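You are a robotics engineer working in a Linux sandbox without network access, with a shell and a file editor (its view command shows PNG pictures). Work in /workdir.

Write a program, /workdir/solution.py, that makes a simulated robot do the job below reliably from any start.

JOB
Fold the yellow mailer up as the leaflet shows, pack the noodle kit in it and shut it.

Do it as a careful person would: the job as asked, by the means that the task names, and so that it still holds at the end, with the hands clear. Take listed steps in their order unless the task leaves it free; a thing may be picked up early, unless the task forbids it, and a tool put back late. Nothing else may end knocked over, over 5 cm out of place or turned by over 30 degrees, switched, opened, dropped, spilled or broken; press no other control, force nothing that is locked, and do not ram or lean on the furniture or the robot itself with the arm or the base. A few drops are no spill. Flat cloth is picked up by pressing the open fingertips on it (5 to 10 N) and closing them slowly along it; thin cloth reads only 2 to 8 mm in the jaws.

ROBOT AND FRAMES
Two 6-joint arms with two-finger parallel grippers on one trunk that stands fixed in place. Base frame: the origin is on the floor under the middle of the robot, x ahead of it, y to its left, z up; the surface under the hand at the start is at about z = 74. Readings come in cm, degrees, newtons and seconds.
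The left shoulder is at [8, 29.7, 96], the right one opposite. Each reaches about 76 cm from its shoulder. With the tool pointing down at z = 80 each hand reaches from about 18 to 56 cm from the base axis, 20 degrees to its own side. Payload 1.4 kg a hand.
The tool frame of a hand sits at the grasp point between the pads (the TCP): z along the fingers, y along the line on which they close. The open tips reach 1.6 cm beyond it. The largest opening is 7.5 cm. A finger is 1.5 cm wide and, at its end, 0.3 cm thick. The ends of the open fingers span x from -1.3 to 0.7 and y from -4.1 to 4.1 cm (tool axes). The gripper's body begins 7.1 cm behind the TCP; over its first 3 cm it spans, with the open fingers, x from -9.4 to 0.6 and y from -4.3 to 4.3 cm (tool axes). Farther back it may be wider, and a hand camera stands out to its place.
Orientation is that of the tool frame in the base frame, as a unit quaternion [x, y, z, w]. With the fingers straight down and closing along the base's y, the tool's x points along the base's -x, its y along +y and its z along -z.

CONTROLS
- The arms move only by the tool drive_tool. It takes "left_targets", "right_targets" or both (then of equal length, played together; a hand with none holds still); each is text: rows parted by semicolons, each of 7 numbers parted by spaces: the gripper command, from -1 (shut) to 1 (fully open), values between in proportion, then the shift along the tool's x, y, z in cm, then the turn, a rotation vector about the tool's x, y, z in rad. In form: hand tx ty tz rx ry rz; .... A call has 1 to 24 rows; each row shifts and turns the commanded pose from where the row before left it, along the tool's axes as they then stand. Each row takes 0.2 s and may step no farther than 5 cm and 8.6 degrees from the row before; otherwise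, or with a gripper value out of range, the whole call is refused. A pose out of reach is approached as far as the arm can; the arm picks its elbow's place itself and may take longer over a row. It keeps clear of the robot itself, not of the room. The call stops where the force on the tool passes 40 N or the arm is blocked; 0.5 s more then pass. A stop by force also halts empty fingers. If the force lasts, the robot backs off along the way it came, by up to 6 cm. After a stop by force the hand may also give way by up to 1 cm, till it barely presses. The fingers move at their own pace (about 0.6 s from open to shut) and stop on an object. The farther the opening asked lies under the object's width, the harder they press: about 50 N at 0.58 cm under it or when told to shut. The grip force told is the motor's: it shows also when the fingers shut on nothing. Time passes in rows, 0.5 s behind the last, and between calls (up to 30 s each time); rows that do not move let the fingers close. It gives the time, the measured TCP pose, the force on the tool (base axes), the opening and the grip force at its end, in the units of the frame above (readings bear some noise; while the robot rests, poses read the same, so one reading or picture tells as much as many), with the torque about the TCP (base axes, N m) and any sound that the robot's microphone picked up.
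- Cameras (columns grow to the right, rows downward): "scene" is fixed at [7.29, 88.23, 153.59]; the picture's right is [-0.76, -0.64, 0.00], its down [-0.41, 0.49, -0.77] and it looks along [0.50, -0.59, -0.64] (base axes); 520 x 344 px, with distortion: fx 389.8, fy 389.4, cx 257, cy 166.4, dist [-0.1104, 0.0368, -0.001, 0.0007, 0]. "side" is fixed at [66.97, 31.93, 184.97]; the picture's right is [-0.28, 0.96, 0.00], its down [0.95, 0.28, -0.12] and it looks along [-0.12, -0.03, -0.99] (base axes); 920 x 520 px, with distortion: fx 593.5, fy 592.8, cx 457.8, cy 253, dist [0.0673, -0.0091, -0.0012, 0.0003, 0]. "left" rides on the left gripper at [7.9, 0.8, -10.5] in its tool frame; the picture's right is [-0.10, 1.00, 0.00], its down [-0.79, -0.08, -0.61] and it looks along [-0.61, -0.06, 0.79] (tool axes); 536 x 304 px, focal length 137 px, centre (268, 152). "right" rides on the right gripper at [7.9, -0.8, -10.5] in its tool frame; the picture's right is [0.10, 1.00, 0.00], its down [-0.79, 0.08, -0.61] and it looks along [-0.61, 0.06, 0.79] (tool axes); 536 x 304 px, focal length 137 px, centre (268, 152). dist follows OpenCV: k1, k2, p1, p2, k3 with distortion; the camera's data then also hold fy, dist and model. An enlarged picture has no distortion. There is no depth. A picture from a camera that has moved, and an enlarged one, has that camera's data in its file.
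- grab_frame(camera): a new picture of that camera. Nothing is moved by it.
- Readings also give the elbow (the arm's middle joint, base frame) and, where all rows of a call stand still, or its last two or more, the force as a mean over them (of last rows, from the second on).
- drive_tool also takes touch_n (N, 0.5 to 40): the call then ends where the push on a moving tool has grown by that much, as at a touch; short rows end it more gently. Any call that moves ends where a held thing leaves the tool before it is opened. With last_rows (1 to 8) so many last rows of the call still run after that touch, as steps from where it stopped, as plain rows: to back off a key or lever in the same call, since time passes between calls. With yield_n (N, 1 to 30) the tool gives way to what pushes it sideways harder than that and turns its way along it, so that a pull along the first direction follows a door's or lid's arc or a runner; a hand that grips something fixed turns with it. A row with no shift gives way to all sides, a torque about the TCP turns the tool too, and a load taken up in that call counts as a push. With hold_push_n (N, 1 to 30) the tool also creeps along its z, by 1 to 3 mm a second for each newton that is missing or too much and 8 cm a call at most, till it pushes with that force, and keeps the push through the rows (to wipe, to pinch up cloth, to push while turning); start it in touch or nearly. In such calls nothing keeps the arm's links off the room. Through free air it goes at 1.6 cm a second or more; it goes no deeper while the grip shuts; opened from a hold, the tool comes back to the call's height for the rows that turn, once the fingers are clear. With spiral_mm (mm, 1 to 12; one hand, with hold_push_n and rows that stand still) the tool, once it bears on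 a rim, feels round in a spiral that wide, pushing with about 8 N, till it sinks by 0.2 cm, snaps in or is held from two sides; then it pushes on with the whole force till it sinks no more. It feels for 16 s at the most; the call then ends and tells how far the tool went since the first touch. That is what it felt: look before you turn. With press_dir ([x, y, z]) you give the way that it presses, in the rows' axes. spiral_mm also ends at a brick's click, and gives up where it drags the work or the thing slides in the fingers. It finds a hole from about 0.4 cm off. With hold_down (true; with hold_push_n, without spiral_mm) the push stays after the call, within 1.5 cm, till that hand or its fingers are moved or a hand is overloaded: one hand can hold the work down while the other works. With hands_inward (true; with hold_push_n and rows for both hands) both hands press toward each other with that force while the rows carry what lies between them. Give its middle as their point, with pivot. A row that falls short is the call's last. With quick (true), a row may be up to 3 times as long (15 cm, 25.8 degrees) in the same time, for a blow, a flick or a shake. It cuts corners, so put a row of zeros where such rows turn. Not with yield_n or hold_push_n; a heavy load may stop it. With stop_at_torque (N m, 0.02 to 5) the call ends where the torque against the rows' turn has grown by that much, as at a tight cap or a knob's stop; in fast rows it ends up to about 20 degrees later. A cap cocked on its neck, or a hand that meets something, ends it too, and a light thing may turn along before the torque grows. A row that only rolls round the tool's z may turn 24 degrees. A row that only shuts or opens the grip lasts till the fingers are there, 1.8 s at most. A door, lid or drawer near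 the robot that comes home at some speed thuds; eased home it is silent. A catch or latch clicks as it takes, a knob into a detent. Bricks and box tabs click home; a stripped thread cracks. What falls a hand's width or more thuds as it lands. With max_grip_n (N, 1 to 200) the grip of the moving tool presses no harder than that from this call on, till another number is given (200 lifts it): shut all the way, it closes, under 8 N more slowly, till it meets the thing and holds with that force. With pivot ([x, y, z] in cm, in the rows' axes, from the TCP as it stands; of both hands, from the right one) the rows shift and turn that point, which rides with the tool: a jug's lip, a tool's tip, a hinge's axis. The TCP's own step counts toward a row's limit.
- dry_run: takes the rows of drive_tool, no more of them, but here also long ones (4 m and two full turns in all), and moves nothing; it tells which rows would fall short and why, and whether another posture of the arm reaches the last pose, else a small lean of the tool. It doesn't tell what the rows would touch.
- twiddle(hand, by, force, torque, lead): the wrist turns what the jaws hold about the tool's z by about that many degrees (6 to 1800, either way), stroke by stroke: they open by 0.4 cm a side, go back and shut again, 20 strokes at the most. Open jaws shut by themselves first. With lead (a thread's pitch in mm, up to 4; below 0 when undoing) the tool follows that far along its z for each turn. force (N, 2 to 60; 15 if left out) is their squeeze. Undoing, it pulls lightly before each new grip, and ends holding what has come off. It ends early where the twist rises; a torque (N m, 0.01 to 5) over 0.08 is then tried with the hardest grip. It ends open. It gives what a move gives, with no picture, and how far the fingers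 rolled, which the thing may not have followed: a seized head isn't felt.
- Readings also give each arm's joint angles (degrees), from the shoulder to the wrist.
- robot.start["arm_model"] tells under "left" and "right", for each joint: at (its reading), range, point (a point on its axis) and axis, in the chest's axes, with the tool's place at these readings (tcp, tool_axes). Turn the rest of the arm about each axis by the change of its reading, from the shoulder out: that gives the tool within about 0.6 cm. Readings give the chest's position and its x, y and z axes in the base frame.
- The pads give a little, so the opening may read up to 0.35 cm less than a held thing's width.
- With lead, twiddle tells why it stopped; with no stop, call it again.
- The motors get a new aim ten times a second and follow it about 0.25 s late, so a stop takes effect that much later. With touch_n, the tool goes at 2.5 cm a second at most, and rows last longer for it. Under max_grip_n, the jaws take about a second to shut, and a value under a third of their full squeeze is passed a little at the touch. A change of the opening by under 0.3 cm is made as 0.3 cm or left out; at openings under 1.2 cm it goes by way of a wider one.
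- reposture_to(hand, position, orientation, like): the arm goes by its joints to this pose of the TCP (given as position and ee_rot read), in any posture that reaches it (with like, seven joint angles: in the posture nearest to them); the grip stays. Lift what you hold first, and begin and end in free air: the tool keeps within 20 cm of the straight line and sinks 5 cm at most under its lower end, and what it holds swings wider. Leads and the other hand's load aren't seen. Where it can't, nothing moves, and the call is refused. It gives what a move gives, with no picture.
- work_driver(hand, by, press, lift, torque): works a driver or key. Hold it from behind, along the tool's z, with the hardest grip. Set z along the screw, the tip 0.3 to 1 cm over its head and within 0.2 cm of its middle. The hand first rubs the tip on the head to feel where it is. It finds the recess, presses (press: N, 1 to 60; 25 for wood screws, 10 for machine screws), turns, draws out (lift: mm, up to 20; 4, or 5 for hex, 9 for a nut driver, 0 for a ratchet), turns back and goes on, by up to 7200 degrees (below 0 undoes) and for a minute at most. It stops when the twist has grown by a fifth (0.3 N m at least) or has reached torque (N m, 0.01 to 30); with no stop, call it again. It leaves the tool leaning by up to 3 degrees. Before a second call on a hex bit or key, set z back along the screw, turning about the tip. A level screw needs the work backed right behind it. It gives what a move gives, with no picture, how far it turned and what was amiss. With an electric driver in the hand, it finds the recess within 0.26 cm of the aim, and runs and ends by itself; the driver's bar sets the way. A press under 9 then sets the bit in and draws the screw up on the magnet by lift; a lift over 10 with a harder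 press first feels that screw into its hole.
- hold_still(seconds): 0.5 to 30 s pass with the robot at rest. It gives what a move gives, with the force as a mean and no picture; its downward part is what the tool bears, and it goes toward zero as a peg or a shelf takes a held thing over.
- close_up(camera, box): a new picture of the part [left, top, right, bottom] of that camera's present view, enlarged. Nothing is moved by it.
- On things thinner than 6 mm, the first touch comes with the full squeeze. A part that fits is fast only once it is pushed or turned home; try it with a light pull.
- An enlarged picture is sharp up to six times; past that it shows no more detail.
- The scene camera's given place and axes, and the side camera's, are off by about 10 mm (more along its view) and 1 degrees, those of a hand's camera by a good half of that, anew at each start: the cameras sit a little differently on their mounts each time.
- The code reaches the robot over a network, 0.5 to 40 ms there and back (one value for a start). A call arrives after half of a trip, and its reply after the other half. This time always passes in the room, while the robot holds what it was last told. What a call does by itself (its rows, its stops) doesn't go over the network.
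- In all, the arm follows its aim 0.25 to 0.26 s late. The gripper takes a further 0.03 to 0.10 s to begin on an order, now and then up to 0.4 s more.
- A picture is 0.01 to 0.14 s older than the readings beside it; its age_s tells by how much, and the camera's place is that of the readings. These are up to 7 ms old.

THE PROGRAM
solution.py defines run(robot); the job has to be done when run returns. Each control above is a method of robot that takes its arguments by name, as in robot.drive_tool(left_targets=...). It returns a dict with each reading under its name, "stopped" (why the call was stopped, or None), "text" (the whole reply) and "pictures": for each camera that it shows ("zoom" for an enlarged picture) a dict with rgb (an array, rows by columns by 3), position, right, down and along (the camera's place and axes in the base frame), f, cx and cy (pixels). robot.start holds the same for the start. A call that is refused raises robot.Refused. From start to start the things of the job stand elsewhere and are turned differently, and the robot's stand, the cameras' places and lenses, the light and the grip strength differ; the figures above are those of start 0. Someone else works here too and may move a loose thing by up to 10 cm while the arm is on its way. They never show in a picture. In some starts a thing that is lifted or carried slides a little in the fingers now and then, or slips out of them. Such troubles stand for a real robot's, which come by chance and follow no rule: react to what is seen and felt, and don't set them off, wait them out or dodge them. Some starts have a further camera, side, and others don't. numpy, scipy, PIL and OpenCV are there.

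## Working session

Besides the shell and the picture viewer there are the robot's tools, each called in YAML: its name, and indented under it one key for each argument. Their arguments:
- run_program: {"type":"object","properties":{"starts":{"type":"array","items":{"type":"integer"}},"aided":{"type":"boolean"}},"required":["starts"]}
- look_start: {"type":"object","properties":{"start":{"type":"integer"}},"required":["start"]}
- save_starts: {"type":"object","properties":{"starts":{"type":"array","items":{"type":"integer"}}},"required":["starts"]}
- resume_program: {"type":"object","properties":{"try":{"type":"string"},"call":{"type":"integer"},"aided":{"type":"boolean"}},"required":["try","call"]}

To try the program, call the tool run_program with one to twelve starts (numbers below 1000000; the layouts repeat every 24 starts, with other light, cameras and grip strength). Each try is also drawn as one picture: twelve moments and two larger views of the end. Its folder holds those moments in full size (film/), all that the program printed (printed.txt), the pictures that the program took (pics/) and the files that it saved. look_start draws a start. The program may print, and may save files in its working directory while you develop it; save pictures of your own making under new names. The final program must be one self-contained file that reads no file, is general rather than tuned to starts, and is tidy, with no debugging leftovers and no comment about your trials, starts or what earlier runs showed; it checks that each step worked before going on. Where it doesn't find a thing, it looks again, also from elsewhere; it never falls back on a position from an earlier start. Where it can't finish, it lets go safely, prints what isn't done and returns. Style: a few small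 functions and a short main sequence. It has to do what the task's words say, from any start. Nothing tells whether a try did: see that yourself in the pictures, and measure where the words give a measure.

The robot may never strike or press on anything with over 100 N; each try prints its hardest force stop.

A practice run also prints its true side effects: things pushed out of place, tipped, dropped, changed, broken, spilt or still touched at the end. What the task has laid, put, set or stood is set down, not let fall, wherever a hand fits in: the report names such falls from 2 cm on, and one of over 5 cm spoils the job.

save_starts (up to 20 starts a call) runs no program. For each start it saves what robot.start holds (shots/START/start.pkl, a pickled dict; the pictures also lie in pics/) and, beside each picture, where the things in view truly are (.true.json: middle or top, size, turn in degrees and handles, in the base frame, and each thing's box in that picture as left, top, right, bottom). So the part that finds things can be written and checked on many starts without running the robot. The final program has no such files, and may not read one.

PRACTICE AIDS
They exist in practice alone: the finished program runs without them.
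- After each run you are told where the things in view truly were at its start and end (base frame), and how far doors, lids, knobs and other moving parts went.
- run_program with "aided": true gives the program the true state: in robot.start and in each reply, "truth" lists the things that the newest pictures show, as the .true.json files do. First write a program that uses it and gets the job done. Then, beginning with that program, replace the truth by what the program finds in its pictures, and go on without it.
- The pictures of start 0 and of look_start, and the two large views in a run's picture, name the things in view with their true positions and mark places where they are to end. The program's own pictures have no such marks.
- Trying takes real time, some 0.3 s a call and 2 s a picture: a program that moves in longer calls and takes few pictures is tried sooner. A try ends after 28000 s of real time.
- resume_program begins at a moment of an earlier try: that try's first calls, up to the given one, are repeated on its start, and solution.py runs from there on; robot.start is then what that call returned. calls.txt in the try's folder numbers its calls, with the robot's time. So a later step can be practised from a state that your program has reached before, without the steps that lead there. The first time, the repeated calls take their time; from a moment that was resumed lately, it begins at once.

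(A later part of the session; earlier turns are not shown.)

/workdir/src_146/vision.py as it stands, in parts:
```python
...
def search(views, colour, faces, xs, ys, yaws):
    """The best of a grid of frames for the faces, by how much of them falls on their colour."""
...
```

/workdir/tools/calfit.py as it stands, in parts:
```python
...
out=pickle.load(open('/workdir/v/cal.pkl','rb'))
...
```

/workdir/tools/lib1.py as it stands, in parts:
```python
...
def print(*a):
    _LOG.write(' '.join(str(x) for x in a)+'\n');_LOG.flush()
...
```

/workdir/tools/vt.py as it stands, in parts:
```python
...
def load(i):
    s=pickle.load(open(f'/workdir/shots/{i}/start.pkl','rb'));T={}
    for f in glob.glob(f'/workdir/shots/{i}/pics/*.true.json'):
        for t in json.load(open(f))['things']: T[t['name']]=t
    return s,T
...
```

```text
truly, at the end (base frame, cm): yellow mailer middle [43.1, 0.5, 74.1], turned -92.0 degrees; noodle kit middle [42.7, 1.3, 76.1], turned -96.0 degrees; yellow mailer inside top [43.5, 0.5, 74.2], turned -92.0 degrees; yellow mailer left wall top middle [43.5, 10.9, 80.3], turned to 87.5 degrees (shut 90.0, open 0.0); yellow mailer right wall top middle [42.8, -9.9, 80.3], turned to 87.6 degrees (shut 90.0, open 0.0); yellow mailer left outer wall middle [43.5, 11.1, 77.2], turned to 89.6 degrees (shut 90.0, open 0.0); yellow mailer left lid wing middle [43.3, 10.3, 77.7], turned to 89.1 degrees (shut 90.0, open 0.0); yellow mailer left inner wall middle [43.4, 10.6, 77.3], turned to 91.8 degrees (shut 90.0, open 0.0); yellow mailer left back ear middle [47.1, 10.7, 77.0], turned to 89.6 degrees (shut 90.0, open 0.0); yellow mailer left front ear middle [39.8, 11.0, 77.1], turned to 89.6 degrees (shut 90.0, open 0.0); yellow mailer right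 outer wall middle [42.8, -10.1, 77.2], turned to 89.6 degrees (shut 90.0, open 0.0); yellow mailer right back ear middle [46.4, -10.0, 77.0], turned to 89.6 degrees (shut 90.0, open 0.0); yellow mailer right lid wing middle [42.7, -9.2, 77.7], turned to 91.1 degrees (shut 90.0, open 0.0); yellow mailer right inner wall middle [42.8, -9.6, 77.3], turned to 91.7 degrees (shut 90.0, open 0.0); yellow mailer right front ear middle [39.1, -9.8, 77.1], turned to 89.6 degrees (shut 90.0, open 0.0); yellow mailer lid middle [43.2, 0.5, 80.1], turned to 91.5 degrees (shut 90.0, open 0.0)
truly, parts that move: yellow mailer front wall turns from 90 (shut) to 0 (open) degrees: 0 at the start, 0 to 139.5 on the way, 89.4 at the end; yellow mailer left front ear turns from 90 (shut) to 0 (open) degrees: -0 at the start, -3.9 to 157.4 on the way, 89.6 at the end; yellow mailer left outer wall turns from 90 (shut) to 0 (open) degrees: 0 at the start, 0 to 90.5 on the way, 89.6 at the end; yellow mailer right front ear turns from 90 (shut) to 0 (open) degrees: -0 at the start, -3.9 to 151 on the way, 89.6 at the end; yellow mailer left wall top turns from 90 (shut) to 0 (open) degrees: 0 at the start, -0.7 to 103.4 on the way, 87.5 at the end; yellow mailer left inner wall turns from 90 (shut) to 0 (open) degrees: 0 at the start, -0.8 to 107.5 on the way, 91.8 at the end; yellow mailer right outer wall turns from 90 (shut) to 0 (open) degrees: 0 at the start, 0 to 90.4 on the way, 89.6 at the end; yellow mailer back wall turns from 90 (shut) to 0 (open) degrees: -0 at the start, -0 to 148.9 on the way, 90.3 at the end
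The noodle kit is packed and the mailer is shut.

start 41: the program ran to its end; ended at 1211 s after 576 calls; force stops 0; side effects: none; picture: runs/148_start41/film.png
truly, at the start (base frame, cm): yellow mailer middle [37.7, 4.2, 74.1], turned -75.0 degrees; noodle kit middle [39.2, -22.9, 76.0], turned 86.0 degrees; yellow mailer inside top [38.1, 4.3, 74.2], turned -75.0 degrees; yellow mailer left outer wall middle [34.1, 17.4, 74.1], turned to 0.0 degrees (shut 90.0, open 0.0); yellow mailer right front ear middle [32.0, -11.2, 74.1], turned to 0.0 degrees (shut 90.0, open 0.0); yellow mailer left front ear middle [25.0, 14.5, 74.1], turned to 0.0 degrees (shut 90.0, open 0.0); yellow mailer front wall middle [28.4, 1.6, 74.1], turned to 0.0 degrees (shut 90.0, open 0.0); yellow mailer right inner wall middle [43.1, -15.4, 74.1], turned to -0.0 degrees (shut 90.0, open 0.0); yellow mailer right wall top middle [42.2, -12.2, 74.1], turned to -0.0 degrees (shut 90.0, open 0.0); yellow mailer left wall top middle [33.2, 20.6, 74.1], turned to -0.0 degrees (shut 90.0, open 0.0); yellow mailer right outer wall middle [41.3, -9.0, 74.1], turned to 0.0 degrees (shut 90.0, open 0.0); yellow mailer left inner wall middle [32.4, 23.8, 74.1], turned to -0.0 degrees (shut 90.0, open 0.0); yellow mailer left back ear middle [43.4, 19.5, 74.1], turned to 0.0 degrees (shut 90.0, open 0.0); yellow mailer back wall middle [47.1, 6.7, 74.1], turned to -0.0 degrees (shut 90.0, open 0.0); yellow mailer right back ear middle [50.4, -6.1, 74.1], turned to 0.0 degrees (shut 90.0, open 0.0); yellow mailer left lid wing middle [53.4, 21.0, 74.1], turned to 0.0 degrees (shut 90.0, open 0.0)
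truly, at the end (base frame, cm): yellow mailer middle [42.5, 0.0, 74.1], turned -91.0 degrees; noodle kit middle [41.5, -0.2, 76.1], turned 92.0 degrees; yellow mailer inside top [42.9, 0.0, 74.2], turned -91.0 degrees; yellow mailer left wall top middle [42.6, 10.3, 80.3], turned to 88.1 degrees (shut 90.0, open 0.0); yellow mailer right wall top middle [42.3, -10.4, 80.3], turned to 93.8 degrees (shut 90.0, open 0.0); yellow mailer left outer wall middle [42.6, 10.6, 77.2], turned to 89.6 degrees (shut 90.0, open 0.0); yellow mailer left lid wing middle [42.5, 9.7, 77.7], turned to 89.3 degrees (shut 90.0, open 0.0); yellow mailer left back ear middle [46.2, 10.3, 77.0], turned to 89.6 degrees (shut 90.0, open 0.0); yellow mailer left inner wall middle [42.6, 10.0, 77.3], turned to 91.2 degrees (shut 90.0, open 0.0); yellow mailer right outer wall middle [42.3, -10.6, 77.2], turned to 89.6 degrees (shut 90.0, open 0.0); yellow mailer right lid wing middle [42.2, -9.8, 77.7], turned to 89.1 degrees (shut 90.0, open 0.0); yellow mailer right back ear middle [45.9, -10.4, 77.0], turned to 89.6 degrees (shut 90.0, open 0.0); yellow mailer right inner wall middle [42.3, -10.1, 77.2], turned to 85.5 degrees (shut 90.0, open 0.0); yellow mailer left front ear middle [38.9, 10.4, 77.1], turned to 89.6 degrees (shut 90.0, open 0.0); yellow mailer lid middle [42.5, 0.0, 80.1], turned to 91.5 degrees (shut 90.0, open 0.0); yellow mailer back wall middle [49.0, -0.1, 77.2], turned to 90.3 degrees (shut 90.0, open 0.0)
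truly, parts that move: yellow mailer left outer wall turns from 90 (shut) to 0 (open) degrees: 0 at the start, 0 to 90.4 on the way, 89.6 at the end; yellow mailer right front ear turns from 90 (shut) to 0 (open) degrees: 0 at the start, -10.1 to 151.4 on the way, 89.6 at the end; yellow mailer left front ear turns from 90 (shut) to 0 (open) degrees: 0 at the start, -10.1 to 152 on the way, 89.6 at the end; yellow mailer front wall turns from 90 (shut) to 0 (open) degrees: 0 at the start, -0.1 to 142.9 on the way, 89.4 at the end; yellow mailer right inner wall turns from 90 (shut) to 0 (open) degrees: -0 at the start, -0.1 to 110 on the way, 85.5 at the end; yellow mailer right wall top turns from 90 (shut) to 0 (open) degrees: -0 at the start, -0.1 to 103.6 on the way, 93.8 at the end; yellow mailer left wall top turns from 90 (shut) to 0 (open) degrees: -0 at the start, -0 to 103.6 on the way, 88.1 at the end; yellow mailer right outer wall turns from 90 (shut) to 0 (open) degrees: 0 at the start, 0 to 90.4 on the way, 89.6 at the end
The noodle kit is packed and the mailer is shut.

start 42: the program ran to its end; ended at 1153 s after 556 calls; force stops 0; side effects: none; picture: runs/148_start42/film.png
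truly, at the start (base frame, cm): yellow mailer middle [41.1, 21.1, 74.1], turned -108.0 degrees; noodle kit middle [53.3, -15.8, 75.9], turned -18.0 degrees; yellow mailer inside top [41.5, 21.0, 74.2], turned -108.0 degrees; yellow mailer front wall middle [31.9, 24.0, 74.1], turned to 0.0 degrees (shut 90.0, open 0.0); yellow mailer right front ear middle [28.0, 11.3, 74.1], turned to -0.0 degrees (shut 90.0, open 0.0); yellow mailer right outer wall middle [37.0, 8.0, 74.1], turned to 0.0 degrees (shut 90.0, open 0.0); yellow mailer left front ear middle [36.0, 36.7, 74.1], turned to -0.0 degrees (shut 90.0, open 0.0); yellow mailer left outer wall middle [45.2, 34.1, 74.1], turned to 0.0 degrees (shut 90.0, open 0.0); yellow mailer right wall top middle [35.9, 4.9, 74.1], turned to 0.0 degrees (shut 90.0, open 0.0); yellow mailer back wall middle [50.3, 18.2, 74.1], turned to -0.0 degrees (shut 90.0, open 0.0); yellow mailer left wall top middle [46.2, 37.3, 74.1], turned to 0.0 degrees (shut 90.0, open 0.0); yellow mailer right inner wall middle [35.0, 1.7, 74.1], turned to 0.0 degrees (shut 90.0, open 0.0); yellow mailer right back ear middle [46.2, 5.5, 74.1], turned to 0.0 degrees (shut 90.0, open 0.0); yellow mailer left back ear middle [54.2, 30.9, 74.1], turned to 0.0 degrees (shut 90.0, open 0.0); yellow mailer left inner wall middle [47.2, 40.5, 74.1], turned to 0.0 degrees (shut 90.0, open 0.0); yellow mailer lid middle [59.5, 15.3, 74.1], turned to 0.0 degrees (shut 90.0, open 0.0)
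truly, at the end (base frame, cm): yellow mailer middle [43.3, 0.2, 74.1], turned -90.0 degrees; noodle kit middle [43.0, 0.2, 76.1], turned 90.0 degrees; yellow mailer inside top [43.7, 0.2, 74.2], turned -90.0 degrees; yellow mailer left wall top middle [43.3, 10.6, 80.3], turned to 87.2 degrees (shut 90.0, open 0.0); yellow mailer right wall top middle [43.3, -10.2, 80.3], turned to 86.8 degrees (shut 90.0, open 0.0); yellow mailer left outer wall middle [43.3, 10.8, 77.2], turned to 89.6 degrees (shut 90.0, open 0.0); yellow mailer left lid wing middle [43.2, 10.0, 77.7], turned to 89.1 degrees (shut 90.0, open 0.0); yellow mailer left inner wall middle [43.3, 10.3, 77.3], turned to 92.2 degrees (shut 90.0, open 0.0); yellow mailer left back ear middle [46.9, 10.6, 77.0], turned to 89.6 degrees (shut 90.0, open 0.0); yellow mailer right outer wall middle [43.3, -10.4, 77.2], turned to 89.6 degrees (shut 90.0, open 0.0); yellow mailer right lid wing middle [43.2, -9.6, 77.7], turned to 89.5 degrees (shut 90.0, open 0.0); yellow mailer left front ear middle [39.6, 10.6, 77.1], turned to 89.6 degrees (shut 90.0, open 0.0); yellow mailer right inner wall middle [43.3, -9.9, 77.3], turned to 92.5 degrees (shut 90.0, open 0.0); yellow mailer right back ear middle [46.9, -10.2, 77.0], turned to 89.6 degrees (shut 90.0, open 0.0); yellow mailer right front ear middle [39.6, -10.2, 77.1], turned to 89.6 degrees (shut 90.0, open 0.0); yellow mailer lid middle [43.3, 0.2, 80.1], turned to 91.4 degrees (shut 90.0, open 0.0)
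truly, parts that move: yellow mailer front wall turns from 90 (shut) to 0 (open) degrees: 0 at the start, 0 to 141.3 on the way, 89.4 at the end; yellow mailer right front ear turns from 90 (shut) to 0 (open) degrees: -0 at the start, -6.9 to 151.3 on the way, 89.6 at the end; yellow mailer right outer wall turns from 90 (shut) to 0 (open) degrees: 0 at the start, 0 to 90.4 on the way, 89.6 at the end; yellow mailer left front ear turns from 90 (shut) to 0 (open) degrees: -0 at the start, -6.9 to 151.6 on the way, 89.6 at the end; yellow mailer left outer wall turns from 90 (shut) to 0 (open) degrees: 0 at the start, 0 to 90.4 on the way, 89.6 at the end; yellow mailer right wall top turns from 90 (shut) to 0 (open) degrees: 0 at the start, 0 to 103.4 on the way, 86.8 at the end; yellow mailer back wall turns from 90 (shut) to 0 (open) degrees: -0 at the start, -0 to 149 on the way, 90.4 at the end; yellow mailer left wall top turns from 90 (shut) to 0 (open) degrees: 0 at the start, -0.1 to 103.9 on the way, 87.2 at the end
The noodle kit is packed and the mailer is shut.

start 48: the program ran to its end; ended at 1353 s after 669 calls; force stops 0; side effects: none; picture: runs/148_start48/film.png
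truly, at the start (base frame, cm): yellow mailer middle [39.9, 20.8, 74.1], turned -85.0 degrees; noodle kit middle [71.5, -6.4, 75.9], turned 150.0 degrees; yellow mailer inside top [40.2, 20.8, 74.2], turned -85.0 degrees; yellow mailer front wall middle [30.2, 20.0, 74.1], turned to 0.0 degrees (shut 90.0, open 0.0); yellow mailer left front ear middle [29.2, 33.3, 74.1], turned to -0.0 degrees (shut 90.0, open 0.0); yellow mailer left outer wall middle [38.7, 34.4, 74.1], turned to 0.0 degrees (shut 90.0, open 0.0); yellow mailer left wall top middle [38.5, 37.7, 74.1], turned to 0.0 degrees (shut 90.0, open 0.0); yellow mailer right front ear middle [31.4, 6.7, 74.1], turned to -0.0 degrees (shut 90.0, open 0.0); yellow mailer left inner wall middle [38.2, 41.0, 74.1], turned to 0.0 degrees (shut 90.0, open 0.0); yellow mailer back wall middle [49.5, 21.6, 74.1], turned to -0.0 degrees (shut 90.0, open 0.0); yellow mailer right outer wall middle [41.0, 7.1, 74.1], turned to 0.0 degrees (shut 90.0, open 0.0); yellow mailer left back ear middle [48.3, 34.8, 74.1], turned to 0.0 degrees (shut 90.0, open 0.0); yellow mailer right wall top middle [41.2, 3.8, 74.1], turned to 0.0 degrees (shut 90.0, open 0.0); yellow mailer right back ear middle [50.5, 8.3, 74.1], turned to 0.0 degrees (shut 90.0, open 0.0); yellow mailer right inner wall middle [41.5, 0.5, 74.1], turned to 0.0 degrees (shut 90.0, open 0.0); yellow mailer lid middle [59.1, 22.4, 74.1], turned to 0.0 degrees (shut 90.0, open 0.0)
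truly, at the end (base frame, cm): yellow mailer middle [43.4, -0.4, 74.1], turned -91.0 degrees; noodle kit middle [42.7, 0.1, 76.1], turned -91.0 degrees; yellow mailer inside top [43.8, -0.4, 74.2], turned -91.0 degrees; yellow mailer right wall top middle [43.2, -10.7, 80.3], turned to 93.0 degrees (shut 90.0, open 0.0); yellow mailer left wall top middle [43.6, 10.0, 80.3], turned to 87.7 degrees (shut 90.0, open 0.0); yellow mailer right outer wall middle [43.2, -11.0, 77.2], turned to 89.6 degrees (shut 90.0, open 0.0); yellow mailer right lid wing middle [43.1, -10.2, 77.7], turned to 88.9 degrees (shut 90.0, open 0.0); yellow mailer right back ear middle [46.8, -10.8, 77.0], turned to 89.6 degrees (shut 90.0, open 0.0); yellow mailer left outer wall middle [43.6, 10.2, 77.2], turned to 89.6 degrees (shut 90.0, open 0.0); yellow mailer right inner wall middle [43.2, -10.5, 77.2], turned to 86.5 degrees (shut 90.0, open 0.0); yellow mailer left lid wing middle [43.5, 9.4, 77.7], turned to 90.0 degrees (shut 90.0, open 0.0); yellow mailer left inner wall middle [43.6, 9.7, 77.3], turned to 91.7 degrees (shut 90.0, open 0.0); yellow mailer left back ear middle [47.2, 9.9, 77.0], turned to 89.6 degrees (shut 90.0, open 0.0); yellow mailer right front ear middle [39.5, -10.7, 77.1], turned to 89.6 degrees (shut 90.0, open 0.0); yellow mailer left front ear middle [39.9, 10.1, 77.1], turned to 89.6 degrees (shut 90.0, open 0.0); yellow mailer lid middle [43.4, -0.4, 80.1], turned to 91.5 degrees (shut 90.0, open 0.0)
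truly, parts that move: yellow mailer front wall turns from 90 (shut) to 0 (open) degrees: 0 at the start, 0 to 143.2 on the way, 89.4 at the end; yellow mailer left front ear turns from 90 (shut) to 0 (open) degrees: -0 at the start, -10.6 to 151.8 on the way, 89.6 at the end; yellow mailer left outer wall turns from 90 (shut) to 0 (open) degrees: 0 at the start, 0 to 90.4 on the way, 89.6 at the end; yellow mailer left wall top turns from 90 (shut) to 0 (open) degrees: 0 at the start, 0 to 103.1 on the way, 87.7 at the end; yellow mailer right front ear turns from 90 (shut) to 0 (open) degrees: -0 at the start, -10.6 to 152.9 on the way, 89.6 at the end; yellow mailer left inner wall turns from 90 (shut) to 0 (open) degrees: 0 at the start, 0 to 103.2 on the way, 91.7 at the end; yellow mailer back wall turns from 90 (shut) to 0 (open) degrees: -0 at the start, -0 to 146 on the way, 90.3 at the end; yellow mailer right outer wall turns from 90 (shut) to 0 (open) degrees: 0 at the start, 0 to 90.4 on the way, 89.6 at the end
The noodle kit is packed and the mailer is shut.

start 49: the program ran to its end; ended at 1123 s after 533 calls; force stops 0; side effects: none; picture: runs/148_start49/film.png
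truly, at the start (base frame, cm): yellow mailer middle [51.2, 14.7, 74.1], turned 30.0 degrees; noodle kit middle [54.0, -11.8, 75.9], turned -44.0 degrees; yellow mailer inside top [51.0, 15.1, 74.2], turned 30.0 degrees; yellow mailer left lid wing middle [31.0, 25.6, 74.1], turned to 0.0 degrees (shut 90.0, open 0.0); yellow mailer left back ear middle [35.0, 16.4, 74.1], turned to 0.0 degrees (shut 90.0, open 0.0); yellow mailer lid middle [41.6, 31.4, 74.1], turned to 0.0 degrees (shut 90.0, open 0.0); yellow mailer back wall middle [46.4, 23.1, 74.1], turned to -0.0 degrees (shut 90.0, open 0.0); yellow mailer left outer wall middle [39.4, 7.9, 74.1], turned to -0.0 degrees (shut 90.0, open 0.0); yellow mailer left wall top middle [36.5, 6.2, 74.1], turned to 0.0 degrees (shut 90.0, open 0.0); yellow mailer tuck flap middle [37.0, 39.5, 74.1], turned to 0.0 degrees (shut 90.0, open 0.0); yellow mailer left inner wall middle [33.7, 4.6, 74.1], turned to -0.0 degrees (shut 90.0, open 0.0); yellow mailer right lid wing middle [52.0, 37.7, 74.1], turned to 0.0 degrees (shut 90.0, open 0.0); yellow mailer left front ear middle [44.5, -0.2, 74.1], turned to -0.0 degrees (shut 90.0, open 0.0); yellow mailer right back ear middle [58.0, 29.7, 74.1], turned to 0.0 degrees (shut 90.0, open 0.0); yellow mailer front wall middle [56.1, 6.4, 74.1], turned to 0.0 degrees (shut 90.0, open 0.0); yellow mailer right outer wall middle [63.1, 21.6, 74.1], turned to 0.0 degrees (shut 90.0, open 0.0)
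truly, at the end (base frame, cm): yellow mailer middle [42.7, 0.2, 74.1], turned -90.0 degrees; noodle kit middle [41.8, 0.3, 76.1], turned 91.0 degrees; yellow mailer inside top [43.1, 0.2, 74.2], turned -90.0 degrees; yellow mailer left wall top middle [42.7, 10.6, 80.3], turned to 87.7 degrees (shut 90.0, open 0.0); yellow mailer right wall top middle [42.7, -10.2, 80.3], turned to 93.5 degrees (shut 90.0, open 0.0); yellow mailer left outer wall middle [42.7, 10.8, 77.2], turned to 89.6 degrees (shut 90.0, open 0.0); yellow mailer left lid wing middle [42.6, 10.0, 77.7], turned to 89.1 degrees (shut 90.0, open 0.0); yellow mailer left back ear middle [46.3, 10.6, 77.0], turned to 89.6 degrees (shut 90.0, open 0.0); yellow mailer left inner wall middle [42.7, 10.3, 77.3], turned to 91.6 degrees (shut 90.0, open 0.0); yellow mailer right outer wall middle [42.7, -10.4, 77.2], turned to 89.6 degrees (shut 90.0, open 0.0); yellow mailer right back ear middle [46.4, -10.1, 77.0], turned to 89.6 degrees (shut 90.0, open 0.0); yellow mailer right inner wall middle [42.7, -9.9, 77.2], turned to 86.2 degrees (shut 90.0, open 0.0); yellow mailer left front ear middle [39.0, 10.6, 77.1], turned to 89.6 degrees (shut 90.0, open 0.0); yellow mailer right front ear middle [39.1, -10.1, 77.1], turned to 89.6 degrees (shut 90.0, open 0.0); yellow mailer lid middle [42.8, 0.2, 80.1], turned to 91.5 degrees (shut 90.0, open 0.0); yellow mailer back wall middle [49.3, 0.2, 77.2], turned to 90.3 degrees (shut 90.0, open 0.0)
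truly, parts that move: yellow mailer left lid wing turns from 90 (shut) to 0 (open) degrees: 0 at the start, -17.3 to 140 on the way, 89.1 at the end; yellow mailer left back ear turns from 90 (shut) to 0 (open) degrees: 0 at the start, -26.4 to 151.3 on the way, 89.6 at the end; yellow mailer lid turns from 90 (shut) to 0 (open) degrees: 0 at the start, -9.1 to 91.5 on the way, 91.5 at the end; yellow mailer back wall turns from 90 (shut) to 0 (open) degrees: -0 at the start, -0 to 148.7 on the way, 90.3 at the end; yellow mailer left outer wall turns from 90 (shut) to 0 (open) degrees: -0 at the start, -0.6 to 90.4 on the way, 89.6 at the end; yellow mailer left wall top turns from 90 (shut) to 0 (open) degrees: 0 at the start, 0 to 103.9 on the way, 87.7 at the end; yellow mailer tuck flap turns from 90 (shut) to 0 (open) degrees: 0 at the start, -0.6 to 128.1 on the way, 88.1 at the end; yellow mailer left inner wall turns from 90 (shut) to 0 (open) degrees: -0 at the start, -0 to 108.3 on the way, 91.6 at the end
The noodle kit is packed and the mailer is shut.

start 51: the program ran to its end; ended at 1221 s after 604 calls; force stops 0; side effects: none; picture: runs/148_start51/film.png
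truly, at the start (base frame, cm): yellow mailer middle [38.8, 31.9, 74.1], turned -113.0 degrees; noodle kit middle [38.3, 3.0, 75.9], turned -150.0 degrees; yellow mailer inside top [39.2, 31.8, 74.2], turned -113.0 degrees; yellow mailer right front ear middle [24.8, 23.3, 74.1], turned to -0.0 degrees (shut 90.0, open 0.0); yellow mailer front wall middle [29.9, 35.6, 74.1], turned to 0.0 degrees (shut 90.0, open 0.0); yellow mailer right outer wall middle [33.5, 19.3, 74.1], turned to 0.0 degrees (shut 90.0, open 0.0); yellow mailer right wall top middle [32.2, 16.2, 74.1], turned to 0.0 degrees (shut 90.0, open 0.0); yellow mailer right inner wall middle [30.9, 13.2, 74.1], turned to 0.0 degrees (shut 90.0, open 0.0); yellow mailer right back ear middle [42.4, 15.9, 74.1], turned to 0.0 degrees (shut 90.0, open 0.0); yellow mailer back wall middle [47.7, 28.2, 74.1], turned to -0.0 degrees (shut 90.0, open 0.0); yellow mailer left front ear middle [35.1, 47.9, 74.1], turned to -0.0 degrees (shut 90.0, open 0.0); yellow mailer left outer wall middle [44.1, 44.5, 74.1], turned to 0.0 degrees (shut 90.0, open 0.0); yellow mailer left wall top middle [45.4, 47.6, 74.1], turned to 0.0 degrees (shut 90.0, open 0.0); yellow mailer left back ear middle [52.7, 40.5, 74.1], turned to 0.0 degrees (shut 90.0, open 0.0); yellow mailer right lid wing middle [52.1, 13.2, 74.1], turned to 0.0 degrees (shut 90.0, open 0.0); yellow mailer left inner wall middle [46.6, 50.6, 74.1], turned to 0.0 degrees (shut 90.0, open 0.0)
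truly, at the end (base frame, cm): yellow mailer middle [42.9, -0.5, 74.1], turned -89.0 degrees; noodle kit middle [42.3, 0.0, 76.1], turned -91.0 degrees; yellow mailer inside top [43.3, -0.5, 74.2], turned -89.0 degrees; yellow mailer left wall top middle [42.7, 9.9, 80.3], turned to 94.0 degrees (shut 90.0, open 0.0); yellow mailer right wall top middle [43.1, -10.8, 80.3], turned to 87.3 degrees (shut 90.0, open 0.0); yellow mailer left outer wall middle [42.7, 10.1, 77.2], turned to 89.6 degrees (shut 90.0, open 0.0); yellow mailer left lid wing middle [42.7, 9.3, 77.7], turned to 89.1 degrees (shut 90.0, open 0.0); yellow mailer right outer wall middle [43.1, -11.1, 77.2], turned to 89.6 degrees (shut 90.0, open 0.0); yellow mailer left back ear middle [46.4, 9.9, 77.0], turned to 89.6 degrees (shut 90.0, open 0.0); yellow mailer right lid wing middle [43.0, -10.3, 77.7], turned to 89.1 degrees (shut 90.0, open 0.0); yellow mailer left inner wall middle [42.7, 9.6, 77.2], turned to 85.3 degrees (shut 90.0, open 0.0); yellow mailer right inner wall middle [43.1, -10.6, 77.3], turned to 92.0 degrees (shut 90.0, open 0.0); yellow mailer right back ear middle [46.7, -10.8, 77.0], turned to 89.6 degrees (shut 90.0, open 0.0); yellow mailer left front ear middle [39.1, 9.8, 77.1], turned to 89.6 degrees (shut 90.0, open 0.0); yellow mailer lid middle [43.0, -0.5, 80.1], turned to 91.5 degrees (shut 90.0, open 0.0); yellow mailer back wall middle [49.5, -0.4, 77.2], turned to 90.3 degrees (shut 90.0, open 0.0)
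truly, parts that move: yellow mailer right front ear turns from 90 (shut) to 0 (open) degrees: -0 at the start, -8.1 to 169.8 on the way, 89.7 at the end; yellow mailer front wall turns from 90 (shut) to 0 (open) degrees: 0 at the start, 0 to 141.9 on the way, 89.4 at the end; yellow mailer right outer wall turns from 90 (shut) to 0 (open) degrees: 0 at the start, 0 to 90.4 on the way, 89.6 at the end; yellow mailer right wall top turns from 90 (shut) to 0 (open) degrees: 0 at the start, -0.1 to 102.6 on the way, 87.3 at the end; yellow mailer right inner wall turns from 90 (shut) to 0 (open) degrees: 0 at the start, -0.1 to 111.3 on the way, 92 at the end; yellow mailer right back ear turns from 90 (shut) to 0 (open) degrees: 0 at the start, -25.5 to 152.5 on the way, 89.6 at the end; yellow mailer back wall turns from 90 (shut) to 0 (open) degrees: -0 at the start, -0 to 148.4 on the way, 90.3 at the end; yellow mailer left front ear turns from 90 (shut) to 0 (open) degrees: -0 at the start, -8.1 to 151.3 on the way, 89.6 at the end
The noodle kit is packed and the mailer is shut.

start 52: the program ran to its end; ended at 1176 s after 565 calls; force stops 0; side effects: none; picture: runs/148_start52/film.png
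truly, at the start (base frame, cm): yellow mailer middle [47.4, 7.8, 74.1], turned 137.0 degrees; noodle kit middle [34.3, -27.0, 75.9], turned 46.0 degrees; yellow mailer inside top [47.1, 7.5, 74.2], turned 137.0 degrees; yellow mailer tuck flap middle [28.1, -13.3, 74.1], turned to -0.0 degrees (shut 90.0, open 0.0); yellow mailer lid middle [34.4, -6.4, 74.1], turned to 0.0 degrees (shut 90.0, open 0.0); yellow mailer left lid wing middle [43.1, -14.8, 74.1], turned to 0.0 degrees (shut 90.0, open 0.0); yellow mailer right lid wing middle [25.3, 1.6, 74.1], turned to 0.0 degrees (shut 90.0, open 0.0); yellow mailer back wall middle [40.8, 0.6, 74.1], turned to -0.0 degrees (shut 90.0, open 0.0); yellow mailer left back ear middle [50.7, -8.3, 74.1], turned to 0.0 degrees (shut 90.0, open 0.0); yellow mailer right front ear middle [44.1, 23.8, 74.1], turned to -0.0 degrees (shut 90.0, open 0.0); yellow mailer right inner wall middle [32.4, 21.5, 74.1], turned to 0.0 degrees (shut 90.0, open 0.0); yellow mailer right back ear middle [31.1, 9.7, 74.1], turned to 0.0 degrees (shut 90.0, open 0.0); yellow mailer right wall top middle [34.9, 19.3, 74.1], turned to 0.0 degrees (shut 90.0, open 0.0); yellow mailer right outer wall middle [37.3, 17.0, 74.1], turned to 0.0 degrees (shut 90.0, open 0.0); yellow mailer left outer wall middle [57.5, -1.5, 74.1], turned to 0.0 degrees (shut 90.0, open 0.0); leaflet middle [73.3, 54.2, 87.3], turned -90.0 degrees
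truly, at the end (base frame, cm): yellow mailer middle [43.1, -0.1, 74.1], turned -92.0 degrees; noodle kit middle [43.1, 0.0, 76.1], turned 89.0 degrees; yellow mailer right wall top middle [42.8, -10.5, 80.3], turned to 87.8 degrees (shut 90.0, open 0.0); yellow mailer left wall top middle [43.5, 10.2, 80.3], turned to 87.0 degrees (shut 90.0, open 0.0); yellow mailer right outer wall middle [42.8, -10.7, 77.2], turned to 89.6 degrees (shut 90.0, open 0.0); yellow mailer right lid wing middle [42.7, -9.9, 77.7], turned to 89.8 degrees (shut 90.0, open 0.0); yellow mailer left outer wall middle [43.5, 10.5, 77.2], turned to 89.6 degrees (shut 90.0, open 0.0); yellow mailer right back ear middle [46.4, -10.6, 77.0], turned to 89.6 degrees (shut 90.0, open 0.0); yellow mailer right inner wall middle [42.8, -10.2, 77.3], turned to 91.5 degrees (shut 90.0, open 0.0); yellow mailer left lid wing middle [43.4, 9.7, 77.7], turned to 89.1 degrees (shut 90.0, open 0.0); yellow mailer left inner wall middle [43.5, 10.0, 77.3], turned to 92.3 degrees (shut 90.0, open 0.0); yellow mailer left back ear middle [47.1, 10.1, 77.0], turned to 89.6 degrees (shut 90.0, open 0.0); yellow mailer left front ear middle [39.8, 10.3, 77.1], turned to 89.6 degrees (shut 90.0, open 0.0); yellow mailer right front ear middle [39.1, -10.4, 77.1], turned to 89.6 degrees (shut 90.0, open 0.0); yellow mailer lid middle [43.2, -0.1, 80.1], turned to 91.5 degrees (shut 90.0, open 0.0); yellow mailer back wall middle [49.7, -0.4, 77.2], turned to 90.3 degrees (shut 90.0, open 0.0)
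truly, parts that move: yellow mailer tuck flap turns from 90 (shut) to 0 (open) degrees: -0 at the start, -5.6 to 121.3 on the way, 88.1 at the end; yellow mailer lid turns from 90 (shut) to 0 (open) degrees: 0 at the start, -8 to 91.5 on the way, 91.5 at the end; yellow mailer left lid wing turns from 90 (shut) to 0 (open) degrees: 0 at the start, -17.5 to 148.3 on the way, 89.1 at the end; yellow mailer right lid wing turns from 90 (shut) to 0 (open) degrees: 0 at the start, -16.9 to 151.7 on the way, 89.8 at the end; yellow mailer back wall turns from 90 (shut) to 0 (open) degrees: -0 at the start, -0 to 147.2 on the way, 90.3 at the end; yellow mailer left back ear turns from 90 (shut) to 0 (open) degrees: 0 at the start, -22.2 to 149.4 on the way, 89.6 at the end; yellow mailer right front ear turns from 90 (shut) to 0 (open) degrees: -0 at the start, -13.2 to 163.9 on the way, 89.6 at the end; yellow mailer right inner wall turns from 90 (shut) to 0 (open) degrees: 0 at the start, -0.1 to 113.5 on the way, 91.5 at the end
The noodle kit is packed and the mailer is shut.
```

```bash
cd /workdir; cat > /tmp/t10.py <<'EOF'
import re,glob,sys,pickle
for d in sorted(sum([glob.glob(f'/workdir/runs/{r}_*') for r in sys.argv[1:]],[])):
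    L=open(d+'/log.txt').read().split('\n');out=[]
    for i,l in enumerate(L):
        if ' pressed:' in l:
            h='L' if '| l(' in l else 'R';m=re.search(h+r'wi=(\d+)',l);x=abs(float(re.search(r'\| .\((\S+)',l)[1]));w=l.split(' w')[-1]
            n=[k for k in L[i+1:i+5] if 'LOOK' in k][0].split()[0][1:]
            s=pickle.load(open(f'{d}/look{n}.pkl','rb'))['now'][{'L':'left','R':'right'}[h]+' wing'][0]
            out.append(f'{h} x{x} w{w} {m and m[1]} -> {s:.0f}')
    print(d[14:].ljust(13),' | '.join(out))
EOF
python3 /tmp/t10.py 146 147; grep -c . runs/148_start22/calls.txt; tail -75 runs/148_start22/calls.txt | awk '{printf "%s %s %s; ", $1,$2,substr($4,1,5)}'
```

```text
146_start14   R x7.0 w1.89 152 -> 90 | L x7.4 w1.83 151 -> 90
146_start16   R x7.2 w1.86 153 -> 91 | L x7.5 w1.86 150 -> 89
146_start18   R x7.0 w2.02 150 -> 88 | L x7.1 w1.86 150 -> 89
146_start25   R x7.1 w1.85 153 -> 90 | L x7.2 w2.03 150 -> 89
146_start26   
146_start27   R x7.1 w2.09 150 -> 88 | L x7.6 w2.05 148 -> 88
146_start28   R x6.9 w2.08 150 -> 88 | L x7.2 w1.86 152 -> 90
146_start30   R x7.2 w1.92 150 -> 89 | L x7.5 w1.84 151 -> 89
146_start31   R x6.8 w1.89 154 -> 91 | L x8.0 w1.92 27 -> 42 | L x6.6 w1.98 36 -> 42 | L x6.4 w2.13 None -> 42 | L x6.5 w1.98 None -> 42
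146_start32   R x7.2 w1.90 151 -> 90 | L x7.4 w1.85 150 -> 89
146_start33   
146_start34   R x6.8 w1.86 153 -> 91 | L x7.0 w1.90 151 -> 90
147_start16   R x7.2 w1.82 152 -> 90 | L x7.3 w1.89 150 -> 89
147_start17   R x6.2 w2.04 157 -> 93 | L x7.3 w1.83 151 -> 90
147_start26   R x9.7 w2.16 101 -> 59 | L x7.4 w1.84 151 -> 90
147_start29   R x7.1 w2.11 149 -> 87 | L x7.2 w1.84 150 -> 89
147_start31   R x6.8 w2.01 151 -> 90 | L x7.0 w2.04 148 -> 88
147_start32   R x6.9 w2.00 152 -> 89 | L x7.0 w2.03 150 -> 89
147_start33   R x6.8 w2.01 152 -> 90 | L x7.1 w1.90 152 -> 90
147_start35   R x6.9 w2.04 150 -> 89 | L x7.4 w1.94 146 -> 87
147_start36   R x7.0 w1.90 149 -> 88 | L x7.2 w2.02 149 -> 83
147_start37   R x6.9 w1.99 151 -> 85 | L x7.0 w2.10 150 -> 88
147_start39   R x7.1 w1.91 151 -> 89 | L x7.4 w1.91 150 -> 89
147_start43   R x7.0 w1.87 153 -> 91 | L x7.5 w1.96 148 -> 88
586
512 1046.1 grab_; 513 1051.3 drive; 514 1055.4 drive; 515 1063.9 hold_; 516 1066.2 drive; 517 1068.7 drive; 518 1072.0 drive; 519 1072.0 grab_; 520 1072.0 grab_; 521 1072.0 grab_; 522 1076.1 drive; 523 1077.0 drive; 524 1082.1 drive; 525 1086.2 drive; 526 1096.7 hold_; 527 1099.4 drive; 528 1104.0 drive; 529 1104.0 grab_; 530 1104.0 grab_; 531 1104.0 grab_; 532 1108.2 drive; 533 1109.1 drive; 534 1110.5 drive; 535 1112.3 drive; 536 1113.7 drive; 537 1115.0 drive; 538 1117.5 drive; 539 1120.2 drive; 540 1120.2 grab_; 541 1120.3 grab_; 542 1120.3 grab_; 543 1125.1 drive; 544 1126.0 drive; 545 1127.1 drive; 546 1128.0 drive; 547 1129.3 drive; 548 1130.7 drive; 549 1133.2 drive; 550 1136.0 drive; 551 1136.0 grab_; 552 1136.0 grab_; 553 1136.0 grab_; 554 1140.8 drive; 555 1141.7 drive; 556 1142.8 drive; 557 1144.3 drive; 558 1145.9 drive; 559 1147.2 drive; 560 1149.8 drive; 561 1152.5 drive; 562 1152.5 grab_;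 563 1152.5 grab_; 564 1152.5 grab_; 565 1156.8 drive; 566 1157.7 drive; 567 1158.8 drive; 568 1159.9 drive; 569 1161.6 drive; 570 1163.0 drive; 571 1165.5 drive; 572 1168.2 drive; 573 1168.2 grab_; 574 1168.3 grab_; 575 1168.3 grab_; 576 1173.0 drive; 577 1173.9 drive; 578 1175.0 drive; 579 1176.0 drive; 580 1177.7 drive; 581 1179.0 drive; 582 1181.5 drive; 583 1184.2 drive; 584 1184.2 grab_; 585 1184.2 grab_; 586 1184.3 grab_; 
```

View /workdir/runs/148_start22/film.png

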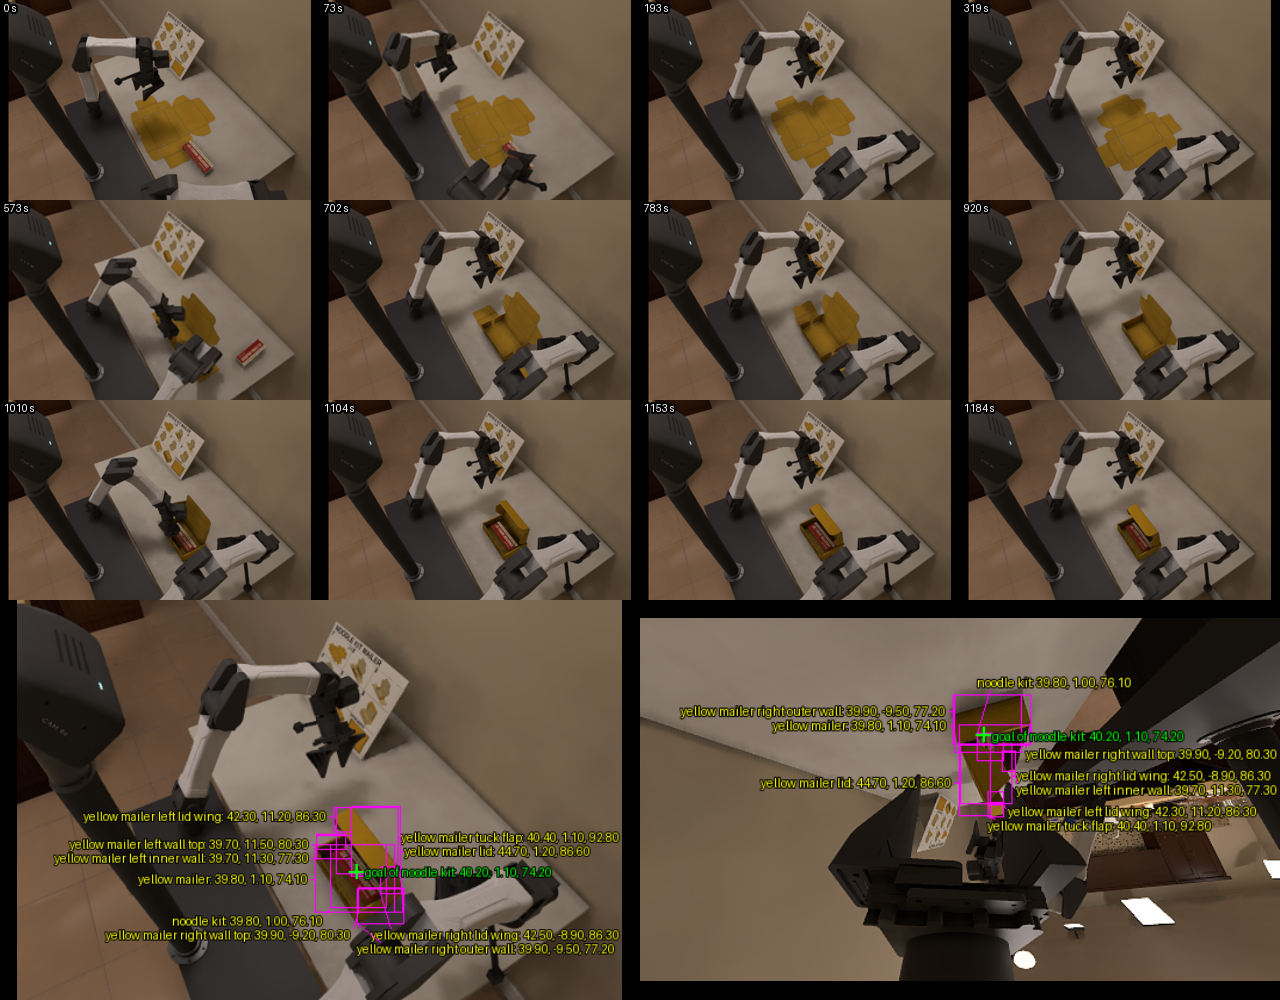

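```bash
cd /workdir && grep -n "WING_PRESS" -n src/*.py && sed -n '/^WING_PRESS/,/^def /p' src/steps.py | head -60
```

```text
src/steps.py:511:WING_PRESS = [(17.5, 1.5, 3.2), (13.6, 1.5, 3.5), (12.5, 1.5, 4.6), (11.5, 1.6, 5.4), (10, 1.6, 5.5), (8.5, 1.4, 4.9), (6.5, .5, 3.4), (6.5, .1, 2)]
src/steps.py:521:        arms.gap[hand] = WING_PRESS[0][2]
src/steps.py:522:        arms.travel({hand: jaws(*WING_PRESS[0])}, 16)
src/steps.py:523:        arms.move(hand, [jaws(*row) for row in WING_PRESS], step=1)
WING_PRESS = [(17.5, 1.5, 3.2), (13.6, 1.5, 3.5), (12.5, 1.5, 4.6), (11.5, 1.6, 5.4), (10, 1.6, 5.5), (8.5, 1.4, 4.9), (6.5, .5, 3.4), (6.5, .1, 2)]


def press_wing(mailer, hand):
```

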